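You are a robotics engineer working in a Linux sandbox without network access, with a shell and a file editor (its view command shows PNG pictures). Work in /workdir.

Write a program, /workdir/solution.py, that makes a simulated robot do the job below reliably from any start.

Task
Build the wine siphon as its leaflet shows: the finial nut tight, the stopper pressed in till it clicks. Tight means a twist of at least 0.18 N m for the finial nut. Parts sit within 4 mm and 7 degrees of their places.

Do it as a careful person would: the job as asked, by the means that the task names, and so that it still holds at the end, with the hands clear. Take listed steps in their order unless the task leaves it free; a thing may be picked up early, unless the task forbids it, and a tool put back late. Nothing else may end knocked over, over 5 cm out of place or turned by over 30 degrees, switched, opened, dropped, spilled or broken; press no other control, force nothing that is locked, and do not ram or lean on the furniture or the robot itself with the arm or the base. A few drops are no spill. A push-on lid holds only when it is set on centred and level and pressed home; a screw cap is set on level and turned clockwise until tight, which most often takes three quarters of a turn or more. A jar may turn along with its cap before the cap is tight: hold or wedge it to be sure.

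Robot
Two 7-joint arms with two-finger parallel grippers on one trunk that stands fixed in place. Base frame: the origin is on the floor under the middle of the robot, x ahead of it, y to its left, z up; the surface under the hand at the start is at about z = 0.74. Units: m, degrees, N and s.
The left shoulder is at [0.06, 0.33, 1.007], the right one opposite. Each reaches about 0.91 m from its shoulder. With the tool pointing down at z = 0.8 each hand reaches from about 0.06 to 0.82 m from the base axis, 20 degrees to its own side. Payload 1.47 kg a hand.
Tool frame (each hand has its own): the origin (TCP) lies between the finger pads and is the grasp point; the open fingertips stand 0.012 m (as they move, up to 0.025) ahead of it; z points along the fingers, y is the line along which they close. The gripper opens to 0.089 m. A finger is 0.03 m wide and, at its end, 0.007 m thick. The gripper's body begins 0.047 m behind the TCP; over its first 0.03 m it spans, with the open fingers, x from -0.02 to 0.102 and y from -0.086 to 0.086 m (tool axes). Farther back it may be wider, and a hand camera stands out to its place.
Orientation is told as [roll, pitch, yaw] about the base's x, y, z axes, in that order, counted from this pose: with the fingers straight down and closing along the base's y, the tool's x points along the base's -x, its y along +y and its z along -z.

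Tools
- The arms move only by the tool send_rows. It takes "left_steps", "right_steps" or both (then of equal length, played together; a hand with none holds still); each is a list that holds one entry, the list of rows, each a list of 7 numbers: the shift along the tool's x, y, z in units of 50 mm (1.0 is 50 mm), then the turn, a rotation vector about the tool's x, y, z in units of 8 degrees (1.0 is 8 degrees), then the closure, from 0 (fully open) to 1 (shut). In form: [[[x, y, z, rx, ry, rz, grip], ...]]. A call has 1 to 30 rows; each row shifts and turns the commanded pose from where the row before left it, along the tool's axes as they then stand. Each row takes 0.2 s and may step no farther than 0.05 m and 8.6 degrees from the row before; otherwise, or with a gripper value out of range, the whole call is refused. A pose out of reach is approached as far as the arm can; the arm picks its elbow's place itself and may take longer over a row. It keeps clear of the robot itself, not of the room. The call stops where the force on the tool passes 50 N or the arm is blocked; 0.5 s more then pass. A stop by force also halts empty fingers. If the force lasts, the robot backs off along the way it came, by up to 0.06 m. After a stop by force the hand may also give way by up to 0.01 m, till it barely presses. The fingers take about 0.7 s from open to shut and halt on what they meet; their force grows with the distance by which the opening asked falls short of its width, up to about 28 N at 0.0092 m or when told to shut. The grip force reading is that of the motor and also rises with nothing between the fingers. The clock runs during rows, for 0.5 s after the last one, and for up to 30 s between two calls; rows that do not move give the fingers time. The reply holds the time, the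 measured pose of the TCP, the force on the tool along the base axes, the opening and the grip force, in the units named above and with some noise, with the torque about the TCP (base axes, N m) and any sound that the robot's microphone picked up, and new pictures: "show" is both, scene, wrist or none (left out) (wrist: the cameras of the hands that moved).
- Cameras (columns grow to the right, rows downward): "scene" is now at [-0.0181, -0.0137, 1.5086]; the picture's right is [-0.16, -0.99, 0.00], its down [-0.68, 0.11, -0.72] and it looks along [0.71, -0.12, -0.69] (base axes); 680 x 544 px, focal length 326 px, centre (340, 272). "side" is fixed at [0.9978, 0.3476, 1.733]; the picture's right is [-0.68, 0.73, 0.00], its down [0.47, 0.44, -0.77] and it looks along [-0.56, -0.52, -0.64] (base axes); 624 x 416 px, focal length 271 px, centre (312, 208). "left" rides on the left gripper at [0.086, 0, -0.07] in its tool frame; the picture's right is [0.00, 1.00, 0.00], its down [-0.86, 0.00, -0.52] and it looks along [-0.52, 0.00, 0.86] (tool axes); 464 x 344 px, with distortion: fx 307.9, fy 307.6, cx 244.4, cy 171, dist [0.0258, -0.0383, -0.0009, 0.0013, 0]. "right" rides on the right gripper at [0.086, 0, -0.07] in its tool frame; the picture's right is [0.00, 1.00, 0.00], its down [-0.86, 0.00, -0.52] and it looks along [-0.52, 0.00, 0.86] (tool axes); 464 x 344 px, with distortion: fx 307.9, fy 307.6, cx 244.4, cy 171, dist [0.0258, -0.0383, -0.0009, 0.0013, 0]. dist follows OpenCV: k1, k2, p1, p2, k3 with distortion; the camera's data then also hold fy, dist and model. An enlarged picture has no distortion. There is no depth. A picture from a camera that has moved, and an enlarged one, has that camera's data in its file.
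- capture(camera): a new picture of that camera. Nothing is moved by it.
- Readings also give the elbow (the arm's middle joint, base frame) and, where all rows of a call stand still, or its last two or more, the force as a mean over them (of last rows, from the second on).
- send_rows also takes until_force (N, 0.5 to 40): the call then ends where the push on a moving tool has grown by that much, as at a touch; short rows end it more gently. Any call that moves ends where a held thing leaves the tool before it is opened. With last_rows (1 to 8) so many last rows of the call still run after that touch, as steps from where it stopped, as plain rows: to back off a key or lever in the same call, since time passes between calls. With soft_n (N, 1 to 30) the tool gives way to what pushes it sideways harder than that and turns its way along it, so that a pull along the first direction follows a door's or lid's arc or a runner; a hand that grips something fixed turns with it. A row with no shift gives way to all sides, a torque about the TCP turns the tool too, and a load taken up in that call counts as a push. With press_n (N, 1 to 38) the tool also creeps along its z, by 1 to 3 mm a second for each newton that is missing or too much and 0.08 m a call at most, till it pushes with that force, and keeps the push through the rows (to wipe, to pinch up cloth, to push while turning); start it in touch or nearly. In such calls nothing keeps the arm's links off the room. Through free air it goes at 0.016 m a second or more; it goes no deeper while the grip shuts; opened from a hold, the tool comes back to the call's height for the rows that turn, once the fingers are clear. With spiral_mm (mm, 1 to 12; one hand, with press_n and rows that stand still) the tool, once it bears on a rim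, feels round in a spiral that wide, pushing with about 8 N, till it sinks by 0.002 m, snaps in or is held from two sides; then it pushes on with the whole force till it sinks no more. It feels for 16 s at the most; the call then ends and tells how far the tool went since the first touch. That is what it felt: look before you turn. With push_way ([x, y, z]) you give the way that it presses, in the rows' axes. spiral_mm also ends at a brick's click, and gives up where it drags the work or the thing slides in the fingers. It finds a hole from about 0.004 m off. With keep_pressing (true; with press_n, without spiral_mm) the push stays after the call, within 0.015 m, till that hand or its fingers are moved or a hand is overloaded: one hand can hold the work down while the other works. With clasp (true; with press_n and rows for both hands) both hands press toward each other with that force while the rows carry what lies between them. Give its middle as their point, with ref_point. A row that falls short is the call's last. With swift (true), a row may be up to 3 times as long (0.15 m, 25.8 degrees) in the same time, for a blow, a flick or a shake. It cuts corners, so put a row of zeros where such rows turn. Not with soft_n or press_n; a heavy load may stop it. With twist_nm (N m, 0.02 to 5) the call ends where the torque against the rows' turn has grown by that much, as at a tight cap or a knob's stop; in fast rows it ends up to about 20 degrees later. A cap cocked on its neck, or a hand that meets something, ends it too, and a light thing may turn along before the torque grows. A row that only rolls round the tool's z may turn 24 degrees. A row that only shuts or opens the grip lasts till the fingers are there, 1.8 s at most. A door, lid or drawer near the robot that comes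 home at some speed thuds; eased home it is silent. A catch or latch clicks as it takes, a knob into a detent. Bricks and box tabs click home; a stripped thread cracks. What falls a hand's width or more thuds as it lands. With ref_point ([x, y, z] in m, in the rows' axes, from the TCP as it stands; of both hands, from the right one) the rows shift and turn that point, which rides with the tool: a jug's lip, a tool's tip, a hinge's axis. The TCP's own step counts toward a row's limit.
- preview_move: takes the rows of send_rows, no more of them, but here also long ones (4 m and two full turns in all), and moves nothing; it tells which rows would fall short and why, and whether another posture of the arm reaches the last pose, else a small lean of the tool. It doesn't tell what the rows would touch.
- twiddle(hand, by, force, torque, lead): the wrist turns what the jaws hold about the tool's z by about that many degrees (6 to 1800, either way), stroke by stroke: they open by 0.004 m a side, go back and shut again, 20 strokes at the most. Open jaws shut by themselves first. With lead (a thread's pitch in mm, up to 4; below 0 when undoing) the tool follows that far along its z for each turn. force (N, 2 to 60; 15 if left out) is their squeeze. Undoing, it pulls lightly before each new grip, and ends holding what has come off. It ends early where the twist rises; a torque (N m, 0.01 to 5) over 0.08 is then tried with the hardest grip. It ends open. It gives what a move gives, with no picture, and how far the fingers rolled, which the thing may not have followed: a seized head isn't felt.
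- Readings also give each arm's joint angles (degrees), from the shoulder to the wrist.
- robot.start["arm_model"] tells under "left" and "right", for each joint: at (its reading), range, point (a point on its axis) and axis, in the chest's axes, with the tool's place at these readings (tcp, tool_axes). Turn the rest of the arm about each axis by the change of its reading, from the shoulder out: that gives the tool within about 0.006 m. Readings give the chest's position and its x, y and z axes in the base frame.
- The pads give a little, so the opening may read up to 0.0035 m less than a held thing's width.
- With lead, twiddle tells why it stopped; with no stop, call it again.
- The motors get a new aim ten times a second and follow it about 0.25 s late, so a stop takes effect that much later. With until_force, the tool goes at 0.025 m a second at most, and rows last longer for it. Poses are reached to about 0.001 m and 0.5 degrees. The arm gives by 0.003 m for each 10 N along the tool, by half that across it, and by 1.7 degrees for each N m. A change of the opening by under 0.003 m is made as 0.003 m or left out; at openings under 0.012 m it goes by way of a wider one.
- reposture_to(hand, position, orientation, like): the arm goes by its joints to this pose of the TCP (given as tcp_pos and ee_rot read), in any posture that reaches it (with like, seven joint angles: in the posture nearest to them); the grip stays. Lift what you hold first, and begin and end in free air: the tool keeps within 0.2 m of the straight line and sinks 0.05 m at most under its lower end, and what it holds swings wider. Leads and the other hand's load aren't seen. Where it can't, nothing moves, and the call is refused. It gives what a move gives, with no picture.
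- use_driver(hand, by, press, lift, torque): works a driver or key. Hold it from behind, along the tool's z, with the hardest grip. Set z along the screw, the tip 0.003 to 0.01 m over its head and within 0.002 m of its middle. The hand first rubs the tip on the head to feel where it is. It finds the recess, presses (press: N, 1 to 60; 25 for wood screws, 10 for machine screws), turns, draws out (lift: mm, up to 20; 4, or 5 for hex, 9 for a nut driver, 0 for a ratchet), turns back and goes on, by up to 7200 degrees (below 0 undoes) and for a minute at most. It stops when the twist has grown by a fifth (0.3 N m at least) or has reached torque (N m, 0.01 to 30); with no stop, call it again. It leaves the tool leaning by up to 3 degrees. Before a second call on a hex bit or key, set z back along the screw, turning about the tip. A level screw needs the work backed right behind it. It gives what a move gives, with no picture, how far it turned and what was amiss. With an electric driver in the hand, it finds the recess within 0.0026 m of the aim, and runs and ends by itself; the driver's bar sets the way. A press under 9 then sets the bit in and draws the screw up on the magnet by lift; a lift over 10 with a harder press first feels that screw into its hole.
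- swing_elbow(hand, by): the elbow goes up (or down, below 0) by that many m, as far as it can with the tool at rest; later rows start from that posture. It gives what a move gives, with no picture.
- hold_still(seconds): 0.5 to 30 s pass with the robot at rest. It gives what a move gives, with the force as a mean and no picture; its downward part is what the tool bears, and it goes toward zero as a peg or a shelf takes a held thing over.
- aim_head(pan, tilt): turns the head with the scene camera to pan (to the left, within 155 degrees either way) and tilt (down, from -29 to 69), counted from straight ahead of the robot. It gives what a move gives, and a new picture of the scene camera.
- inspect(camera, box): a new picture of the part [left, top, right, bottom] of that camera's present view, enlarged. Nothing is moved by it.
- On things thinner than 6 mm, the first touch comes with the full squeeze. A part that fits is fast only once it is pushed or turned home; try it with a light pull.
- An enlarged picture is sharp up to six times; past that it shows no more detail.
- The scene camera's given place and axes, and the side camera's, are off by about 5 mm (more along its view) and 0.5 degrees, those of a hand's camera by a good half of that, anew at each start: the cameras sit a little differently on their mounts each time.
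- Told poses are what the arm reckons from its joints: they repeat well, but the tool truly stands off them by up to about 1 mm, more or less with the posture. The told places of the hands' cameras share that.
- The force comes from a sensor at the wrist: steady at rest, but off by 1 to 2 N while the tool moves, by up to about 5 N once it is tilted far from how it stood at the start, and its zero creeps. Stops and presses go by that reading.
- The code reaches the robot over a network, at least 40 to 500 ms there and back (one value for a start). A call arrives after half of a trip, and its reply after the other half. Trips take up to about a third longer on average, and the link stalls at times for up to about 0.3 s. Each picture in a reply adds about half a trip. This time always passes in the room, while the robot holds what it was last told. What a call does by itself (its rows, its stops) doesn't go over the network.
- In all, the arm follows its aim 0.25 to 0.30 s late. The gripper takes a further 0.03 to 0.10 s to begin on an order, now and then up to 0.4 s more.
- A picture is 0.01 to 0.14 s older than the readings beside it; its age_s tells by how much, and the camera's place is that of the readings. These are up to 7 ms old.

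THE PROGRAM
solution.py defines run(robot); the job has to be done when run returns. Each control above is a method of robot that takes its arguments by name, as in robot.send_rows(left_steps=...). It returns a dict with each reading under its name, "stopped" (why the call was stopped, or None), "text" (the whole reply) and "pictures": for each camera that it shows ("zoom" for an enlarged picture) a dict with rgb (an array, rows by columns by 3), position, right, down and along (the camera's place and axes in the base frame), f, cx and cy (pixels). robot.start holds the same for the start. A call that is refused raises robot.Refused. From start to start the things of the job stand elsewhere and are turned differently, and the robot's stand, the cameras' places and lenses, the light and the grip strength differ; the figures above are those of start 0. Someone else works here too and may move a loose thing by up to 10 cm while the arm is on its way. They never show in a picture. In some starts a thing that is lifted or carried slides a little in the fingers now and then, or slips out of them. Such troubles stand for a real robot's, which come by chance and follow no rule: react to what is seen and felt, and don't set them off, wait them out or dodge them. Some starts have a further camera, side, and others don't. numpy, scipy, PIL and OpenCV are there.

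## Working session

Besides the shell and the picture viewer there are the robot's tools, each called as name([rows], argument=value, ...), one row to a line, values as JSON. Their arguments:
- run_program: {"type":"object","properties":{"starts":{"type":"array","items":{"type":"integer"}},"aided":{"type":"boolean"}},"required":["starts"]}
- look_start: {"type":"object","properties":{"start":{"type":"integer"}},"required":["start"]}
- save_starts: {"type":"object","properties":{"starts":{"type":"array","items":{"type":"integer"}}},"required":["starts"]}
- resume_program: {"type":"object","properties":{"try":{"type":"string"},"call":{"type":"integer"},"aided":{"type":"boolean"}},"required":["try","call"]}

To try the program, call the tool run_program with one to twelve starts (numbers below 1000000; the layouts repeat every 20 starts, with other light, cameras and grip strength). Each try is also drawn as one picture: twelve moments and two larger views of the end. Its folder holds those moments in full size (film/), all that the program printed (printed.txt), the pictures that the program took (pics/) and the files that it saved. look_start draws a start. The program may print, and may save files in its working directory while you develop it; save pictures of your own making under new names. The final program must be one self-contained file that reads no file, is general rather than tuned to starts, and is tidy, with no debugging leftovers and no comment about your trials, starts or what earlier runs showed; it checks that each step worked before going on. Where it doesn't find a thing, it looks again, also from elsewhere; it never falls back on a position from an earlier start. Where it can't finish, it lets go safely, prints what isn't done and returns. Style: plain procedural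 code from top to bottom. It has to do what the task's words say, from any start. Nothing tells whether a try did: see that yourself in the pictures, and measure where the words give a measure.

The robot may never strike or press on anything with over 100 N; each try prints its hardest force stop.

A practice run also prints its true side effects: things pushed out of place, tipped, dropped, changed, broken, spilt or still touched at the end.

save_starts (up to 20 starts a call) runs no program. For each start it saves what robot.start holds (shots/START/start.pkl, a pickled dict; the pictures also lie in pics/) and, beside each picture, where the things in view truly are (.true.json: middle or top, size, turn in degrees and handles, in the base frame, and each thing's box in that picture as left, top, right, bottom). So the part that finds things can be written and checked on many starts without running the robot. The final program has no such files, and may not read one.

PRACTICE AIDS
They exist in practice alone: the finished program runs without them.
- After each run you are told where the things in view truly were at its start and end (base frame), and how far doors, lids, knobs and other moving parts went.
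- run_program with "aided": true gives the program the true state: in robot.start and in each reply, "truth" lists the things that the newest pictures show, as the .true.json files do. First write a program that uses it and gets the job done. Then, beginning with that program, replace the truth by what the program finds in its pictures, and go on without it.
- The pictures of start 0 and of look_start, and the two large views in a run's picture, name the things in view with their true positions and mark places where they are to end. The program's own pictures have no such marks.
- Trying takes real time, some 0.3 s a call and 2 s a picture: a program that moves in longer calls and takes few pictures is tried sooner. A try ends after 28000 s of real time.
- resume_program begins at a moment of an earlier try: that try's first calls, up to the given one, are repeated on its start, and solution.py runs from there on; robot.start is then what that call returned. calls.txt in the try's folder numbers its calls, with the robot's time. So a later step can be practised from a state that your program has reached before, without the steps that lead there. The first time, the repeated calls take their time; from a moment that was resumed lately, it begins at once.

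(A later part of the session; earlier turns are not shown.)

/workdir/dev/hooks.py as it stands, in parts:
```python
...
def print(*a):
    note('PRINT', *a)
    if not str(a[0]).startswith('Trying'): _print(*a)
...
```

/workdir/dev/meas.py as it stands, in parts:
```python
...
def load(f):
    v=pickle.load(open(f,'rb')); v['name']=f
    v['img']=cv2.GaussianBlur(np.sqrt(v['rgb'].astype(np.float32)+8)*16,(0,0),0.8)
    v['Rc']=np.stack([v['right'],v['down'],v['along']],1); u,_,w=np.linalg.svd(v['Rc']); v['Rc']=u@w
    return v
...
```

run_program(starts=[200,201,204,206,207,216,218,220,221,222,223,224], aided=true)

```text
start 200: the program ran to its end; ended at 776 s after 297 calls; force stops 0; side effects: none; picture: runs/024_start200/film.png
truly, at the start (base frame, m): copper drip dish middle [0.495, -0.07, 0.747], turned -24.0 degrees; stoneware tasting cup middle [0.498, 0.073, 0.764], turned 38.0 degrees; square iron post middle [0.633, 0.108, 0.813], turned -96.0 degrees; ring arm middle [0.644, -0.285, 0.746], turned 11.0 degrees; iron vine leaf middle [0.508, -0.331, 0.746], turned 18.0 degrees; cork ring middle [0.671, -0.467, 0.749], turned -94.0 degrees; siphon flask middle [0.65, 0.282, 0.823], turned 84.0 degrees; ice tube middle [0.642, 0.202, 0.786], turned 84.0 degrees; finial nut middle [0.503, -0.183, 0.753], turned -90.0 degrees; tube stopper middle [0.637, 0.156, 0.757], turned 84.0 degrees; parts holder middle [0.642, 0.2, 0.768], turned -96.0 degrees; siphon foot middle [0.63, -0.09, 0.768], turned -90.0 degrees; tap leaflet middle [0.811, 0.13, 0.873], turned 90.0 degrees
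truly, at the end (base frame, m): copper drip dish middle [0.631, -0.05, 0.763], turned -24.0 degrees; stoneware tasting cup middle [0.63, -0.049, 0.784], turned 38.0 degrees; square iron post middle [0.63, -0.139, 0.824], turned -90.0 degrees; ring arm middle [0.631, -0.083, 0.863], turned -90.0 degrees; iron vine leaf middle [0.629, -0.164, 0.876], turned -90.0 degrees; cork ring middle [0.632, -0.049, 0.87], turned -93.0 degrees; siphon flask middle [0.631, -0.049, 0.906], turned 30.0 degrees; ice tube middle [0.631, -0.05, 0.954], turned 42.0 degrees; finial nut middle [0.63, -0.138, 0.899], turned 109.0 degrees; tube stopper middle [0.631, -0.049, 0.998], turned -4.0 degrees
The siphon is built.

start 201: the program ran to its end; ended at 993 s after 346 calls; force stops 0; side effects: none; picture: runs/024_start201/film.png
truly, at the start (base frame, m): copper drip dish middle [0.387, 0.002, 0.747], turned 103.0 degrees; stoneware tasting cup middle [0.384, 0.266, 0.764], turned -7.0 degrees; square iron post middle [0.555, 0.157, 0.813], turned -88.0 degrees; ring arm middle [0.578, -0.22, 0.746], turned -100.0 degrees; iron vine leaf middle [0.422, -0.166, 0.746], turned -92.0 degrees; cork ring middle [0.436, -0.497, 0.749], turned 156.0 degrees; siphon flask middle [0.55, 0.332, 0.823], turned 92.0 degrees; ice tube middle [0.552, 0.252, 0.786], turned 92.0 degrees; finial nut middle [0.629, -0.352, 0.753], turned 172.0 degrees; tube stopper middle [0.554, 0.205, 0.757], turned 92.0 degrees; parts holder middle [0.553, 0.249, 0.768], turned -88.0 degrees; siphon foot middle [0.53, 0.01, 0.768], turned -90.0 degrees; tap leaflet middle [0.711, 0.23, 0.873], turned 90.0 degrees; siphon leaflet middle [0.781, -0.24, 0.873], turned -88.0 degrees
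truly, at the end (base frame, m): copper drip dish middle [0.531, 0.05, 0.763], turned 103.0 degrees; stoneware tasting cup middle [0.531, 0.05, 0.784], turned -19.0 degrees; square iron post middle [0.53, -0.039, 0.824], turned -90.0 degrees; ring arm middle [0.53, 0.017, 0.863], turned -90.0 degrees; iron vine leaf middle [0.53, -0.064, 0.876], turned -90.0 degrees; cork ring middle [0.531, 0.051, 0.87], turned -159.0 degrees; siphon flask middle [0.532, 0.051, 0.906], turned 74.0 degrees; ice tube middle [0.532, 0.051, 0.954], turned 90.0 degrees; finial nut middle [0.53, -0.038, 0.899], turned -18.0 degrees; tube stopper middle [0.531, 0.052, 0.998], turned 60.0 degrees; basket pin middle [0.585, -0.52, 0.769], turned 90.0 degrees; parts holder middle [0.553, 0.249, 0.768], turned -88.0 degrees; basket pin middle [0.585, -0.57, 0.769], turned 90.0 degrees; pin block middle [0.585, -0.545, 0.751], turned 90.0 degrees
The siphon is built.

start 204: the program ran to its end; ended at 803 s after 326 calls; force stops 0; side effects: none; picture: runs/024_start204/film.png
truly, at the start (base frame, m): copper drip dish middle [0.415, 0.24, 0.747], turned -102.0 degrees; stoneware tasting cup middle [0.458, 0.054, 0.764], turned -5.0 degrees; square iron post middle [0.54, 0.121, 0.813], turned -90.0 degrees; ring arm middle [0.59, -0.491, 0.746], turned -57.0 degrees; iron vine leaf middle [0.365, -0.385, 0.746], turned 93.0 degrees; cork ring middle [0.496, -0.28, 0.749], turned -49.0 degrees; siphon flask middle [0.541, 0.296, 0.823], turned 90.0 degrees; ice tube middle [0.54, 0.216, 0.786], turned 90.0 degrees; finial nut middle [0.488, -0.411, 0.753], turned -80.0 degrees; tube stopper middle [0.54, 0.169, 0.757], turned 90.0 degrees; parts holder middle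 [0.54, 0.213, 0.768], turned -90.0 degrees; tap leaflet middle [0.711, 0.13, 0.873], turned 90.0 degrees; siphon foot middle [0.53, -0.09, 0.768], turned -90.0 degrees
truly, at the end (base frame, m): copper drip dish middle [0.53, -0.05, 0.763], turned -118.0 degrees; stoneware tasting cup middle [0.53, -0.05, 0.784], turned -7.0 degrees; square iron post middle [0.53, -0.139, 0.824], turned -90.0 degrees; ring arm middle [0.531, -0.083, 0.863], turned -91.0 degrees; iron vine leaf middle [0.529, -0.164, 0.876], turned -92.0 degrees; cork ring middle [0.53, -0.049, 0.87], turned -31.0 degrees; siphon flask middle [0.53, -0.049, 0.906], turned 45.0 degrees; ice tube middle [0.53, -0.049, 0.954], turned 59.0 degrees; finial nut middle [0.53, -0.138, 0.899], turned -104.0 degrees; tube stopper middle [0.529, -0.049, 0.998], turned 45.0 degrees; parts holder middle [0.54, 0.213, 0.768], turned -90.0 degrees; basket pin middle [0.585, -0.62, 0.769], turned 90.0 degrees
The siphon is built.

start 206: the program ran to its end; ended at 807 s after 318 calls; force stops 0; side effects: none; picture: runs/024_start206/film.png
truly, at the start (base frame, m): copper drip dish middle [0.564, -0.093, 0.747], turned 139.0 degrees; stoneware tasting cup middle [0.546, 0.088, 0.764], turned -152.0 degrees; square iron post middle [0.665, 0.106, 0.813], turned -98.0 degrees; ring arm middle [0.71, -0.474, 0.746], turned -24.0 degrees; iron vine leaf middle [0.587, -0.281, 0.746], turned 91.0 degrees; cork ring middle [0.741, -0.278, 0.749], turned -59.0 degrees; siphon flask middle [0.688, 0.279, 0.823], turned 82.0 degrees; ice tube middle [0.678, 0.2, 0.786], turned 82.0 degrees; finial nut middle [0.645, -0.379, 0.753], turned 23.0 degrees; tube stopper middle [0.672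, 0.154, 0.757], turned 82.0 degrees
truly, at the end (base frame, m): copper drip dish middle [0.68, -0.049, 0.763], turned 137.0 degrees; stoneware tasting cup middle [0.679, -0.049, 0.784], turned -152.0 degrees; square iron post middle [0.68, -0.139, 0.824], turned -90.0 degrees; ring arm middle [0.681, -0.083, 0.863], turned -91.0 degrees; iron vine leaf middle [0.68, -0.164, 0.876], turned -91.0 degrees; cork ring middle [0.681, -0.049, 0.87], turned -75.0 degrees; siphon flask middle [0.68, -0.05, 0.906], turned 31.0 degrees; ice tube middle [0.681, -0.05, 0.954], turned 120.0 degrees; finial nut middle [0.68, -0.138, 0.899], turned 77.0 degrees; tube stopper middle [0.681, -0.049, 0.998], turned 136.0 degrees
The siphon is built.

start 207: the program ran to its end; ended at 831 s after 308 calls; force stops 0; side effects: none; picture: runs/024_start207/film.png
truly, at the start (base frame, m): copper drip dish middle [0.364, 0.183, 0.747], turned 178.0 degrees; stoneware tasting cup middle [0.373, 0.431, 0.764], turned -46.0 degrees; square iron post middle [0.488, 0.257, 0.813], turned -85.0 degrees; ring arm middle [0.478, -0.161, 0.746], turned -114.0 degrees; iron vine leaf middle [0.368, -0.336, 0.746], turned 34.0 degrees; cork ring middle [0.336, -0.033, 0.749], turned -18.0 degrees; siphon flask middle [0.472, 0.431, 0.823], turned 95.0 degrees; ice tube middle [0.479, 0.351, 0.786], turned 95.0 degrees; finial nut middle [0.369, -0.219, 0.753], turned 63.0 degrees; tube stopper middle [0.484, 0.304, 0.757], turned 95.0 degrees; parts holder middle [0.479, 0.349, 0.768], turned -85.0 degrees; tap leaflet middle [0.661, 0.28, 0.873], turned 90.0 degrees; siphon foot middle [0.48, 0.06, 0.768], turned -90.0 degrees; siphon leaflet middle [0.681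, -0.188, 0.873], turned -89.0 degrees
truly, at the end (base frame, m): copper drip dish middle [0.48, 0.1, 0.763], turned 178.0 degrees; stoneware tasting cup middle [0.479, 0.099, 0.784], turned -47.0 degrees; square iron post middle [0.48, 0.011, 0.824], turned -90.0 degrees; ring arm middle [0.481, 0.066, 0.863], turned -91.0 degrees; iron vine leaf middle [0.48, -0.014, 0.876], turned -90.0 degrees; cork ring middle [0.48, 0.101, 0.87], turned -32.0 degrees; siphon flask middle [0.48, 0.1, 0.906], turned 92.0 degrees; ice tube middle [0.48, 0.101, 0.954], turned 90.0 degrees; finial nut middle [0.48, 0.012, 0.899], turned 105.0 degrees; tube stopper middle [0.48, 0.102, 0.998], turned 90.0 degrees; parts holder middle [0.479, 0.349, 0.768], turned -85.0 degrees; basket pin middle [0.535, -0.47, 0.769], turned 90.0 degrees; basket pin middle [0.535, -0.52, 0.769], turned 90.0 degrees; pin block middle [0.535, -0.495, 0.751], turned 90.0 degrees; spindle wing nut middle [0.535, -0.62, 0.752], turned 90.0 degrees; tap leaflet middle [0.661, 0.28, 0.873], turned 90.0 degrees
The siphon is built.

start 216: the program ran to its end; ended at 843 s after 344 calls; force stops 0; side effects: none; picture: runs/024_start216/film.png
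truly, at the start (base frame, m): copper drip dish middle [0.365, 0.309, 0.747], turned -164.0 degrees; stoneware tasting cup middle [0.344, -0.078, 0.764], turned -164.0 degrees; square iron post middle [0.474, 0.148, 0.813], turned -95.0 degrees; ring arm middle [0.468, -0.331, 0.746], turned -158.0 degrees; iron vine leaf middle [0.352, 0.113, 0.746], turned -160.0 degrees; cork ring middle [0.405, -0.201, 0.749], turned -134.0 degrees; siphon flask middle [0.49, 0.322, 0.823], turned 85.0 degrees; ice tube middle [0.483, 0.242, 0.786], turned 85.0 degrees; finial nut middle [0.326, -0.248, 0.753], turned 46.0 degrees; tube stopper middle [0.479, 0.195, 0.757], turned 85.0 degrees; siphon foot middle [0.48, -0.04, 0.768], turned -90.0 degrees; parts holder middle [0.482, 0.24, 0.768], turned -95.0 degrees; siphon leaflet middle [0.695, -0.277, 0.873], turned -101.0 degrees; tap leaflet middle [0.661, 0.18, 0.873], turned 90.0 degrees
truly, at the end (base frame, m): copper drip dish middle [0.481, -0.001, 0.763], turned -42.0 degrees; stoneware tasting cup middle [0.48, 0.0, 0.784], turned -164.0 degrees; square iron post middle [0.48, -0.089, 0.824], turned -90.0 degrees; ring arm middle [0.481, -0.033, 0.863], turned -91.0 degrees; iron vine leaf middle [0.48, -0.114, 0.876], turned -91.0 degrees; cork ring middle [0.481, 0.0, 0.87], turned -119.0 degrees; siphon flask middle [0.481, -0.001, 0.906], turned 60.0 degrees; ice tube middle [0.482, 0.0, 0.954], turned 75.0 degrees; finial nut middle [0.48, -0.088, 0.899], turned 172.0 degrees; tube stopper middle [0.483, 0.001, 0.998], turned 45.0 degrees; basket pin middle [0.535, -0.57, 0.769], turned 90.0 degrees; parts holder middle [0.483, 0.24, 0.768], turned -95.0 degrees; basket pin middle [0.535, -0.62, 0.769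], turned 90.0 degrees; pin block middle [0.535, -0.595, 0.751], turned 90.0 degrees
The siphon is built.

start 218: the program ran to its end; ended at 974 s after 377 calls; force stops 0; side effects: none; picture: runs/024_start218/film.png
truly, at the start (base frame, m): copper drip dish middle [0.507, -0.02, 0.747], turned 36.0 degrees; stoneware tasting cup middle [0.512, 0.402, 0.764], turned -108.0 degrees; square iron post middle [0.615, 0.211, 0.813], turned -87.0 degrees; ring arm middle [0.605, -0.218, 0.746], turned -124.0 degrees; iron vine leaf middle [0.541, 0.097, 0.746], turned -98.0 degrees; cork ring middle [0.615, -0.357, 0.749], turned 39.0 degrees; siphon flask middle [0.607, 0.386, 0.823], turned 93.0 degrees; ice tube middle [0.61, 0.306, 0.786], turned 93.0 degrees; finial nut middle [0.495, -0.157, 0.753], turned -96.0 degrees; tube stopper middle [0.613, 0.259, 0.757], turned 93.0 degrees; parts holder middle [0.61, 0.303, 0.768], turned -87.0 degrees; siphon foot middle [0.68, 0.01, 0.768], turned -90.0 degrees
truly, at the end (base frame, m): copper drip dish middle [0.679, 0.05, 0.763], turned 37.0 degrees; stoneware tasting cup middle [0.68, 0.049, 0.784], turned -124.0 degrees; square iron post middle [0.68, -0.039, 0.824], turned -180.0 degrees; ring arm middle [0.681, 0.017, 0.863], turned -91.0 degrees; iron vine leaf middle [0.679, -0.064, 0.876], turned -91.0 degrees; cork ring middle [0.68, 0.051, 0.87], turned -5.0 degrees; siphon flask middle [0.68, 0.051, 0.906], turned 135.0 degrees; ice tube middle [0.68, 0.049, 0.954], turned 59.0 degrees; finial nut middle [0.68, -0.038, 0.899], turned 118.0 degrees; tube stopper middle [0.68, 0.05, 0.998], turned 150.0 degrees; parts holder middle [0.61, 0.303, 0.768], turned -87.0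 degrees
The siphon is built.

start 220: the program ran to its end; ended at 755 s after 299 calls; force stops 0; side effects: none; picture: runs/024_start220/film.png
truly, at the start (base frame, m): copper drip dish middle [0.495, -0.07, 0.747], turned -24.0 degrees; stoneware tasting cup middle [0.498, 0.073, 0.764], turned 38.0 degrees; square iron post middle [0.633, 0.108, 0.813], turned -96.0 degrees; ring arm middle [0.644, -0.285, 0.746], turned 11.0 degrees; iron vine leaf middle [0.508, -0.331, 0.746], turned 18.0 degrees; cork ring middle [0.671, -0.467, 0.749], turned -94.0 degrees; siphon flask middle [0.65, 0.282, 0.823], turned 84.0 degrees; ice tube middle [0.642, 0.202, 0.786], turned 84.0 degrees; finial nut middle [0.503, -0.183, 0.753], turned -90.0 degrees; tube stopper middle [0.637, 0.156, 0.757], turned 84.0 degrees; parts holder middle [0.642, 0.2, 0.768], turned -96.0 degrees; siphon foot middle [0.63, -0.09, 0.768], turned -90.0 degrees
truly, at the end (base frame, m): copper drip dish middle [0.631, -0.05, 0.763], turned -24.0 degrees; stoneware tasting cup middle [0.629, -0.049, 0.784], turned 39.0 degrees; square iron post middle [0.63, -0.139, 0.824], turned -90.0 degrees; ring arm middle [0.631, -0.083, 0.863], turned -90.0 degrees; iron vine leaf middle [0.63, -0.164, 0.876], turned -91.0 degrees; cork ring middle [0.631, -0.05, 0.87], turned -92.0 degrees; siphon flask middle [0.632, -0.05, 0.906], turned 31.0 degrees; ice tube middle [0.632, -0.049, 0.954], turned 45.0 degrees; finial nut middle [0.631, -0.138, 0.899], turned 107.0 degrees; tube stopper middle [0.632, -0.048, 0.998], turned 0.0 degrees
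The siphon is built.

start 221: the program ran to its end; ended at 932 s after 359 calls; force stops 0; side effects: none; picture: runs/024_start221/film.png
truly, at the start (base frame, m): copper drip dish middle [0.387, 0.002, 0.747], turned 103.0 degrees; stoneware tasting cup middle [0.384, 0.266, 0.764], turned -7.0 degrees; square iron post middle [0.555, 0.157, 0.813], turned -88.0 degrees; ring arm middle [0.578, -0.22, 0.746], turned -100.0 degrees; iron vine leaf middle [0.422, -0.166, 0.746], turned -92.0 degrees; cork ring middle [0.436, -0.497, 0.749], turned 156.0 degrees; siphon flask middle [0.55, 0.332, 0.823], turned 92.0 degrees; ice tube middle [0.552, 0.252, 0.786], turned 92.0 degrees; finial nut middle [0.629, -0.352, 0.753], turned 172.0 degrees; tube stopper middle [0.554, 0.205, 0.757], turned 92.0 degrees; parts holder middle [0.553, 0.249, 0.768], turned -88.0 degrees; siphon foot middle [0.53, 0.01, 0.768], turned -90.0 degrees; tap leaflet middle [0.711, 0.23, 0.873], turned 90.0 degrees
truly, at the end (base frame, m): copper drip dish middle [0.53, 0.05, 0.763], turned 103.0 degrees; stoneware tasting cup middle [0.53, 0.049, 0.784], turned -6.0 degrees; square iron post middle [0.53, -0.039, 0.824], turned -90.0 degrees; ring arm middle [0.531, 0.017, 0.863], turned -91.0 degrees; iron vine leaf middle [0.53, -0.064, 0.876], turned -91.0 degrees; cork ring middle [0.531, 0.05, 0.87], turned 155.0 degrees; siphon flask middle [0.53, 0.05, 0.906], turned 81.0 degrees; ice tube middle [0.53, 0.049, 0.954], turned 82.0 degrees; finial nut middle [0.53, -0.038, 0.899], turned -139.0 degrees; tube stopper middle [0.53, 0.05, 0.998], turned 61.0 degrees; basket pin middle [0.585, -0.52, 0.769], turned 90.0 degrees; parts holder middle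 [0.553, 0.249, 0.768], turned -88.0 degrees; basket pin middle [0.585, -0.57, 0.769], turned 90.0 degrees; pin block middle [0.585, -0.545, 0.751], turned 90.0 degrees
The siphon is built.

start 222: the program ran to its end; ended at 883 s after 328 calls; force stops 0; side effects: none; picture: runs/024_start222/film.png
truly, at the start (base frame, m): copper drip dish middle [0.354, 0.126, 0.747], turned 99.0 degrees; stoneware tasting cup middle [0.424, 0.245, 0.764], turned 48.0 degrees; square iron post middle [0.51, 0.129, 0.813], turned -95.0 degrees; ring arm middle [0.403, -0.231, 0.746], turned 96.0 degrees; iron vine leaf middle [0.389, -0.059, 0.746], turned 163.0 degrees; cork ring middle [0.454, -0.498, 0.749], turned 151.0 degrees; siphon flask middle [0.524, 0.303, 0.823], turned 85.0 degrees; ice tube middle [0.517, 0.223, 0.786], turned 85.0 degrees; finial nut middle [0.508, -0.378, 0.753], turned -90.0 degrees; tube stopper middle [0.514, 0.176, 0.757], turned 85.0 degrees; parts holder middle [0.517, 0.221, 0.768], turned -95.0 degrees; siphon foot middle [0.53, -0.09, 0.768], turned -90.0 degrees; tap leaflet middle [0.711, 0.13, 0.873], turned 90.0 degrees; siphon leaflet middle [0.707, -0.348, 0.873], turned -88.0 degrees
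truly, at the end (base frame, m): copper drip dish middle [0.531, -0.05, 0.763], turned 99.0 degrees; stoneware tasting cup middle [0.529, -0.05, 0.784], turned 32.0 degrees; square iron post middle [0.53, -0.139, 0.824], turned -90.0 degrees; ring arm middle [0.53, -0.084, 0.863], turned -90.0 degrees; iron vine leaf middle [0.529, -0.164, 0.876], turned -91.0 degrees; siphon flask middle [0.53, -0.051, 0.906], turned 76.0 degrees; ice tube middle [0.529, -0.051, 0.954], turned 45.0 degrees; finial nut middle [0.53, -0.138, 0.899], turned -178.0 degrees; tube stopper middle [0.529, -0.05, 0.998], turned 45.0 degrees; parts holder middle [0.517, 0.221, 0.768], turned -95.0 degrees; basket pin middle [0.585, -0.62, 0.769], turned 90.0 degrees; siphon leaflet middle [0.707, -0.348, 0.873], turned -88.0 degrees
The siphon is built.

start 223: the program ran to its end; ended at 887 s after 314 calls; force stops 0; side effects: none; picture: runs/024_start223/film.png
truly, at the start (base frame, m): copper drip dish middle [0.381, 0.071, 0.747], turned 30.0 degrees; stoneware tasting cup middle [0.402, -0.162, 0.764], turned 94.0 degrees; square iron post middle [0.519, 0.073, 0.813], turned -84.0 degrees; ring arm middle [0.548, -0.387, 0.746], turned -73.0 degrees; iron vine leaf middle [0.543, -0.555, 0.746], turned 26.0 degrees; cork ring middle [0.407, -0.534, 0.749], turned -161.0 degrees; siphon flask middle [0.501, 0.247, 0.823], turned 96.0 degrees; ice tube middle [0.509, 0.167, 0.786], turned 96.0 degrees; finial nut middle [0.421, -0.268, 0.753], turned -107.0 degrees; tube stopper middle [0.514, 0.12, 0.757], turned 96.0 degrees; siphon foot middle [0.53, -0.14, 0.768], turned -90.0 degrees; siphon leaflet middle [0.74, -0.391, 0.873], turned -90.0 degrees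; parts holder middle [0.509, 0.165, 0.768], turned -84.0 degrees; tap leaflet middle [0.711, 0.08, 0.873], turned 90.0 degrees
truly, at the end (base frame, m): copper drip dish middle [0.531, -0.1, 0.763], turned 29.0 degrees; stoneware tasting cup middle [0.529, -0.099, 0.784], turned 94.0 degrees; square iron post middle [0.53, -0.189, 0.824], turned -90.0 degrees; ring arm middle [0.53, -0.133, 0.863], turned -90.0 degrees; iron vine leaf middle [0.53, -0.214, 0.876], turned -91.0 degrees; cork ring middle [0.53, -0.099, 0.87], turned -161.0 degrees; siphon flask middle [0.53, -0.1, 0.906], turned 60.0 degrees; ice tube middle [0.531, -0.099, 0.954], turned 91.0 degrees; finial nut middle [0.53, -0.188, 0.899], turned -111.0 degrees; tube stopper middle [0.53, -0.099, 0.998], turned 111.0 degrees; parts holder middle [0.509, 0.165, 0.768], turned -84.0 degrees
The siphon is built.

start 224: the program ran to its end; ended at 912 s after 346 calls; force stops 0; side effects: none; picture: runs/024_start224/film.png
truly, at the start (base frame, m): copper drip dish middle [0.415, 0.24, 0.747], turned -102.0 degrees; stoneware tasting cup middle [0.458, 0.054, 0.764], turned -5.0 degrees; square iron post middle [0.54, 0.121, 0.813], turned -90.0 degrees; ring arm middle [0.59, -0.491, 0.746], turned -57.0 degrees; iron vine leaf middle [0.365, -0.385, 0.746], turned 93.0 degrees; cork ring middle [0.496, -0.28, 0.749], turned -49.0 degrees; siphon flask middle [0.541, 0.296, 0.823], turned 90.0 degrees; ice tube middle [0.54, 0.216, 0.786], turned 90.0 degrees; finial nut middle [0.488, -0.411, 0.753], turned -80.0 degrees; tube stopper middle [0.54, 0.169, 0.757], turned 90.0 degrees; parts holder middle [0.54, 0.213, 0.768], turned -90.0 degrees; siphon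 foot middle [0.53, -0.09, 0.768], turned -90.0 degrees; tap leaflet middle [0.711, 0.13, 0.873], turned 90.0 degrees
truly, at the end (base frame, m): copper drip dish middle [0.53, -0.051, 0.763], turned -117.0 degrees; stoneware tasting cup middle [0.529, -0.05, 0.784], turned -5.0 degrees; square iron post middle [0.53, -0.139, 0.824], turned -90.0 degrees; ring arm middle [0.53, -0.083, 0.863], turned -90.0 degrees; iron vine leaf middle [0.53, -0.164, 0.876], turned -90.0 degrees; cork ring middle [0.53, -0.049, 0.87], turned -33.0 degrees; siphon flask middle [0.53, -0.05, 0.906], turned 76.0 degrees; ice tube middle [0.529, -0.05, 0.954], turned 59.0 degrees; finial nut middle [0.53, -0.138, 0.899], turned -101.0 degrees; tube stopper middle [0.529, -0.049, 0.998], turned 44.0 degrees; parts holder middle [0.54, 0.213, 0.768], turned -90.0 degrees; basket pin middle [0.585, -0.62, 0.769], turned 90.0 degrees
The siphon is built.
```

```bash
cd /workdir/runs; for d in 024*; do echo "== $d"; grep -E "TROUBLE|SLID|STOP|fallen|stud|HEARD.*thud|REACH|preview|reposture" $d/log.txt | grep -v "torque asked" | cut -c1-220; grep -c "insert" $d/log.txt; done; grep -h twiddle 024_start200/log.txt; cd ../dev; python3 - <<'E'
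import glob,pickle
for d in sorted(glob.glob('/workdir/runs/02[134]*')):
    p=pickle.load(open(sorted(glob.glob(d+'/v*.pkl'))[-1],'rb')); t=p['truth'].get('post')
    print(d[-3:],t and {k:v for k,v in t.items() if k not in('box','name','size','centre')},end='; ')
E
```

```text
== 024_start200
 352.9 L41 stud 0.68 [ 0.2 -0.5]
 582.1 L47 reposture right [ -17.9  -38.1   -0.6  135.    -0.1   83.1 -155.3]
 718.6 L60 SLID stopper
 775.4 L62 END real 1144 {'send_rows': 703, 'inspect': 94, 'preview_move': 30, 'twiddle': 185, 'reposture_to': 2} cpu 62
10
== 024_start201
 128.9 L12 reposture right [-134.8   56.3  141.9  132.5  -31.    96.  -118.7]
 141.9 L14 TROUBLE nut the nut is not where it should be
 160.6 L17 fallen nut [(1.48, [0.358, -0.423, 0.753], 90), (1.48, [0.358, -0.423, 0.753], 90)] [0.25]
 181.4 L20 fallen nut [(1.67, [0.358, -0.423, 0.753], 90), (1.67, [0.358, -0.423, 0.753], 90)] [0.25]
 546.6 L53 stud 0.66 [ 0.9 -0.4]
 991.2 L74 reposture left [  64.1  -70.3  -41.6  130.7  -41.2  108.  -104.4]
 993.2 L74 END real 1416 {'send_rows': 828, 'inspect': 163, 'preview_move': 39, 'reposture_to': 7, 'twiddle': 185} cpu 95
10
== 024_start204
 172.7 L20 SLID cup
 352.4 L41 stud 0.0 [-0.  -0.4]
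 368.2 L43 stud 0.77 [ 0.4 -0.9]
 543.6 L46 TROUBLE cork the cork is not where it should be
 559.5 L49 fallen cork [(1.65, [0.54, -0.316, 0.749], 0), (1.5, [0.54, -0.316, 0.749], 1)] [0.25]
 579.0 L52 fallen cork [(1.74, [0.539, -0.316, 0.749], 0), (1.6, [0.539, -0.316, 0.749], 1)] [0.25]
 802.6 L72 END real 1175 {'send_rows': 713, 'inspect': 112, 'preview_move': 39, 'hold_still': 4, 'twiddle': 176} cpu 85
11
== 024_start206
   5.0 L0 reposture left [-72.2 -50.4  34.2 133.2  25.4  91.7 175.5]
  16.6 L0 reposture right [-72.1 -50.3  33.9 133.2  25.6  91.9 175.3]
  90.9 L10 TROUBLE nut the nut is not where it should be
 107.4 L13 fallen nut [(1.5, [0.698, -0.378, 0.753], 90), (1.5, [0.698, -0.378, 0.753], 90)] [0.25]
 126.7 L16 fallen nut [(1.44, [0.698, -0.378, 0.753], 90), (1.44, [0.698, -0.378, 0.753], 90)] [0.25]
 402.5 L49 stud 0.67 [ 0.3 -0.9]
 617.4 L55 reposture right [ -10.7  -38.3   -5.6  134.9   -3.1   83.4 -151.2]
 806.6 L70 END real 1149 {'send_rows': 675, 'reposture_to': 18, 'inspect': 97, 'preview_move': 33, 'hold_still': 2, 'twiddle': 165} cpu 81
10
== 024_start207
   4.6 L0 reposture left [-79.3 -54.3  37.1 132.6  29.3  94.8 170.5]
 129.1 L14 TROUBLE dish the dish is not where it should be
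 144.3 L17 fallen dish [(1.3, [0.327, 0.224, 0.747], 0), (1.15, [0.327, 0.224, 0.747], 1)] [0.32]
 165.7 L20 fallen dish [(1.28, [0.327, 0.223, 0.747], 0), (1.13, [0.327, 0.223, 0.747], 1)] [0.35]
 421.7 L49 stud 0.67 [ 0.7 -0.5]
 830.7 L70 END real 1199 {'send_rows': 681, 'reposture_to': 8, 'inspect': 136, 'preview_move': 34, 'twiddle': 169, 'hold_still': 2} cpu 80
10
== 024_start216
  40.6 L8 reposture right [ -13.7  -38.5   -3.2  135.1   -2.2   83.3 -152.6]
  78.7 L10 TROUBLE nut the nut is not where it should be
  94.6 L13 fallen nut [(1.51, [0.345, -0.315, 0.753], 90), (1.51, [0.345, -0.315, 0.753], 90)] [0.25]
 112.7 L16 fallen nut [(1.63, [0.345, -0.316, 0.753], 90), (1.63, [0.345, -0.316, 0.753], 90)] [0.25]
 185.0 L22 STOP send_rows stopped in row 5 (left hand): the held thing left the tool; the commanded pose is now the measured one
 186.8 L22 TROUBLE dish the left hand was stopped: stopped in row 5 (left hand): the held thing left the tool; the commanded pose is now the measured one
 198.9 L25 fallen dish [(1.19, [0.441, 0.097, 0.751], 1), (1.08, [0.441, 0.096, 0.756], 19)] [0.33]
 225.4 L28 SLID dish
 371.3 L43 SLID arm
 443.7 L50 reposture left [  67.4  -71.7  -41.7  129.5  -42.3  110.5 -102.2]
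 470.5 L54 stud 0.75 [ 0.2 -0. ]
 843.1 L75 END real 1309 {'send_rows': 726, 'inspect': 143, 'reposture_to': 4, 'preview_move': 42, 'hold_still': 2, 'twiddle': 188} cpu 100
10
== 024_start218
 127.2 L14 TROUBLE dish the dish is not where it should be
 149.9 L17 fallen dish [(0.76, [0.553, -0.08, 0.747], 0), (0.69, [0.55, -0.078, 0.752], 10)] [0.34]
 168.3 L20 fallen dish [(0.92, [0.552, -0.079, 0.747], 0), (0.79, [0.55, -0.077, 0.754], 14)] [0.34]
 338.2 L35 reposture left [ -12.1  -38.3   -4.3  134.7   -3.    83.4 -151.9]
 455.0 L49 stud 0.71 [ 0.2 -1.2]
 480.1 L51 stud 0.71 [ 0.5 -0.9]
 501.1 L53 stud 0.73 [ 0.7 -1. ]
 754.1 L59 reposture right [ -12.9  -38.7   -4.1  135.4   -2.3   83.3 -152. ]
 785.4 L62 SLID flask
 974.2 L74 END real 1386 {'send_rows': 890, 'inspect': 117, 'preview_move': 26, 'reposture_to': 4, 'hold_still': 4, 'twiddle': 183} cpu 77
13
== 024_start220
 348.9 L41 stud 0.64 [-0.1 -0.9]
 565.4 L47 reposture right [ -17.9  -38.2   -0.3  135.    -0.1   83.7 -154.4]
 754.6 L62 END real 1119 {'send_rows': 677, 'inspect': 92, 'preview_move': 29, 'twiddle': 172, 'reposture_to': 2} cpu 63
10
== 024_start221
 141.0 L15 SLID nut
 164.4 L16 reposture right [ -31.7  -39.1    9.2  135.     6.    83.7 -161.7]
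 420.8 L45 stud 0.68 [ 0.1 -0.3]
 668.7 L53 STOP send_rows stopped in row 11 (left hand): the held thing left the tool; the commanded pose is now the measured one
 671.4 L53 TROUBLE flask the left hand was stopped: stopped in row 11 (left hand): the held thing left the tool; the commanded pose is now the measured one
 683.8 L56 fallen flask [(1.4, [0.55, 0.331, 0.823], 0), (0.79, [0.55, 0.332, 0.823], 0)] [1.4, 0.25]
 781.9 L63 STOP send_rows stopped in row 5 (left hand): the held thing left the tool; the commanded pose is now the measured one
 783.5 L63 TROUBLE tube the left hand was stopped: stopped in row 5 (left hand): the held thing left the tool; the commanded pose is now the measured one
 796.4 L66 fallen tube [(1.1, [0.553, 0.252, 0.786], 0), (0.68, [0.656, 0.333, 0.754], 86)] [1.1, 0.25]
 931.8 L76 END real 1325 {'send_rows': 774, 'inspect': 127, 'preview_move': 60, 'reposture_to': 2, 'twiddle': 171, 'hold_still': 1} cpu 117
10
== 024_start222
  96.5 L11 SLID nut
 259.4 L29 TROUBLE arm the arm is not where it should be
 281.1 L32 fallen arm [(1.58, [0.384, -0.173, 0.746], 0), (1.58, [0.384, -0.173, 0.746], 0)] [0.25]
 322.8 L35 fallen arm [(1.64, [0.384, -0.173, 0.746], 0), (1.64, [0.384, -0.173, 0.746], 0)] [0.42]
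 481.3 L49 stud 0.74 [ 0.7 -0.1]
 882.6 L70 END real 1370 {'send_rows': 789, 'inspect': 110, 'preview_move': 53, 'twiddle': 189} cpu 147
10
== 024_start223
 431.5 L45 stud 0.68 [ 0.2 -1. ]
 886.9 L66 END real 1250 {'send_rows': 769, 'inspect': 120, 'preview_move': 34, 'twiddle': 187} cpu 73
10
== 024_start224
 282.6 L29 STOP send_rows stopped in row 7 (right hand): the held thing left the tool; the commanded pose is now the measured one
 284.8 L29 TROUBLE arm the right hand was stopped: stopped in row 7 (right hand): the held thing left the tool; the commanded pose is now the measured one
 298.5 L32 fallen arm [(1.7, [0.584, -0.449, 0.746], 0), (1.7, [0.584, -0.449, 0.746], 0)] [0.25]
 429.4 L46 stud 0.73 [0.4 0. ]
 447.2 L48 stud 0.74 [ 0.4 -0.1]
 465.2 L50 stud 0.77 [0.3 0. ]
 911.4 L71 END real 1304 {'send_rows': 809, 'inspect': 106, 'preview_move': 35, 'hold_still': 5, 'twiddle': 195} cpu 78
14
 392.7 L41 twiddle 540.0  0.0405 [   0.9   -0.8   -2.4 -179.9    0.2]
 429.1 L41 twiddle 1080.0  0.0405 [   0.7   -0.6   -3.3 -180.3    0.3]
 466.5 L41 twiddle 1620.0  0.0396 [   1.2   -0.5   -3.9 -180.     0.4]
 503.9 L41 twiddle 2160.0  0.0405 [   0.8   -0.1   -5.3 -179.9   -0.6]
 510.2 L41 STOP twiddle the twist at the wrist rose to the torque asked for
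 523.2 L41 twiddle 2180.0 the twist at the wrist rose to the torque asked for 0.0405 [  0.9  -0.5  -5.4 -37.5   0.1]
 775.4 L62 END real 1144 {'send_rows': 703, 'inspect': 94, 'preview_move': 30, 'twiddle': 185, 'reposture_to': 2} cpu 62
120 {'yaw': -180.0, 'tilt': 1, 'foot_top_z': [0.756, 0.891]}; 121 {'yaw': -90.0, 'tilt': 1, 'foot_top_z': [0.756, 0.891]}; 122 {'yaw': -90.0, 'tilt': 1, 'foot_top_z': [0.756, 0.891]}; 123 {'yaw': -90.0, 'tilt': 1, 'foot_top_z': [0.756, 0.891]}; 124 {'yaw': -90.0, 'tilt': 1, 'foot_top_z': [0.756, 0.891]}; 125 {'yaw': -90.0, 'tilt': 1, 'foot_top_z': [0.756, 0.891]}; 126 {'yaw': 90.0, 'tilt': 1, 'foot_top_z': [0.756, 0.891]}; 127 {'yaw': 150.0, 'tilt': 90, 'foot_top_z': [0.74, 0.754]}; 128 {'yaw': -90.0, 'tilt': 1, 'foot_top_z': [0.756, 0.891]}; 129 {'yaw': -65.0, 'tilt': 91, 'foot_top_z': [0.742, 0.759]}; 130 {'yaw': 79.0, 'tilt': 90, 'foot_top_z': [0.74, 0.754]}; 131 {'yaw': -90.0, 'tilt': 1, 'foot_top_z': [0.756, 0.891]}; 200 {'yaw': -20.0, 'tilt': 86, 'foot_top_z': [0.74, 0.762]}; 201 {'yaw': -90.0, 'tilt': 1, 'foot_top_z': [0.756, 0.891]}; 206 {'yaw': -90.0, 'tilt': 1, 'foot_top_z': [0.756, 0.891]}; 207 {'yaw': -90.0, 'tilt': 1, 'foot_top_z': [0.756, 0.891]}; 212 {'yaw': -90.0, 'tilt': 1, 'foot_top_z': [0.756, 0.891]}; 213 {'yaw': -90.0, 'tilt': 1, 'foot_top_z': [0.756, 0.891]}; 214 {'yaw': -90.0, 'tilt': 1, 'foot_top_z': [0.756, 0.891]}; 215 {'yaw': -90.0, 'tilt': 1, 'foot_top_z': [0.756, 0.891]}; 216 {'yaw': -90.0, 'tilt': 1, 'foot_top_z': [0.756, 0.891]}; 217 {'yaw': 180.0, 'tilt': 1, 'foot_top_z': [0.756, 0.891]}; 218 {'yaw': -180.0, 'tilt': 1, 'foot_top_z': [0.756, 0.891]}; 219 {'yaw': -90.0, 'tilt': 1, 'foot_top_z': [0.756, 0.891]}; 200 {'yaw': -90.0, 'tilt': 1, 'foot_top_z': [0.756, 0.891]}; 201 {'yaw': -90.0, 'tilt': 1, 'foot_top_z':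 [0.756, 0.891]}; 204 {'yaw': -90.0, 'tilt': 1, 'foot_top_z': [0.756, 0.891]}; 206 {'yaw': -90.0, 'tilt': 1, 'foot_top_z': [0.756, 0.891]}; 207 {'yaw': -90.0, 'tilt': 1, 'foot_top_z': [0.756, 0.891]}; 216 {'yaw': -90.0, 'tilt': 1, 'foot_top_z': [0.756, 0.891]}; 218 {'yaw': -180.0, 'tilt': 1, 'foot_top_z': [0.756, 0.891]}; 220 {'yaw': -90.0, 'tilt': 1, 'foot_top_z': [0.756, 0.891]}; 221 {'yaw': -90.0, 'tilt': 1, 'foot_top_z': [0.756, 0.891]}; 222 {'yaw': -90.0, 'tilt': 1, 'foot_top_z': [0.756, 0.891]}; 223 {'yaw': -90.0, 'tilt': 1, 'foot_top_z': [0.756, 0.891]}; 224 {'yaw': -90.0, 'tilt': 1, 'foot_top_z': [0.756, 0.891]}; 
```

```bash
cd /workdir/dev; cat vs.py; python3 vs.py 024_start218 14 15 16 17 18 19; grep -h "fallen" ../runs/0{19,20,21,23,24}*/log.txt | awk '{print $4, $5}' | tr -d '[(,' | sort -k1,1 -k2,2n | awk '{a[$1]=a[$1]" "$2} END{for(k in a)print k,a[k]}'
```

```text
import cv2,numpy as np,sys
# vs.py run n n n ... -> /tmp/a.png
ims=[];d=None
for a in sys.argv[1:]:
    if '_' in a: d=a; continue
    ims.append(cv2.resize(cv2.imread(f'/workdir/runs/{d}/v{int(a):03d}.jpg'),(522,392),interpolation=cv2.INTER_AREA))
c=min(3,len(ims))
while len(ims)%c: ims.append(ims[0]*0)
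cv2.imwrite('/tmp/a.png',np.vstack([np.hstack(ims[i:i+c]) for i in range(0,len(ims),c)]))
dish  0.76 0.92 1.19 1.23 1.27 1.28 1.3 1.3 1.31
nut  0.77 0.99 1.42 1.43 1.44 1.44 1.47 1.48 1.5 1.51 1.52 1.53 1.53 1.53 1.54 1.55 1.57 1.59 1.59 1.63 1.63 1.63 1.67 1.69 1.79
flask  0.34 0.83 0.95 1.33 1.4
cork  1.51 1.65 1.72 1.74 1.74 1.78 1.84
arm  1.11 1.58 1.64 1.7
stopper  0.56 0.65 0.73 0.76 0.79 0.79 0.82 1.09 1.09 1.27 1.35 1.48 1.49 1.84 1.88
tube  1.1 1.1 1.21 1.26
leaf  1.1 1.33 1.38 1.42 1.43 1.45 1.5 1.52 1.56
cup  1.52 1.54 1.63 1.67 1.71 1.75 1.88 1.93
post  0.88 1.18 1.22 1.25 1.34 1.35 1.38 1.4 1.42 1.43 1.47 1.47 1.48 1.5 1.51 1.51 1.52 1.52 1.54 1.54 1.54 1.55 1.57 1.61 1.61 1.65 1.8
```

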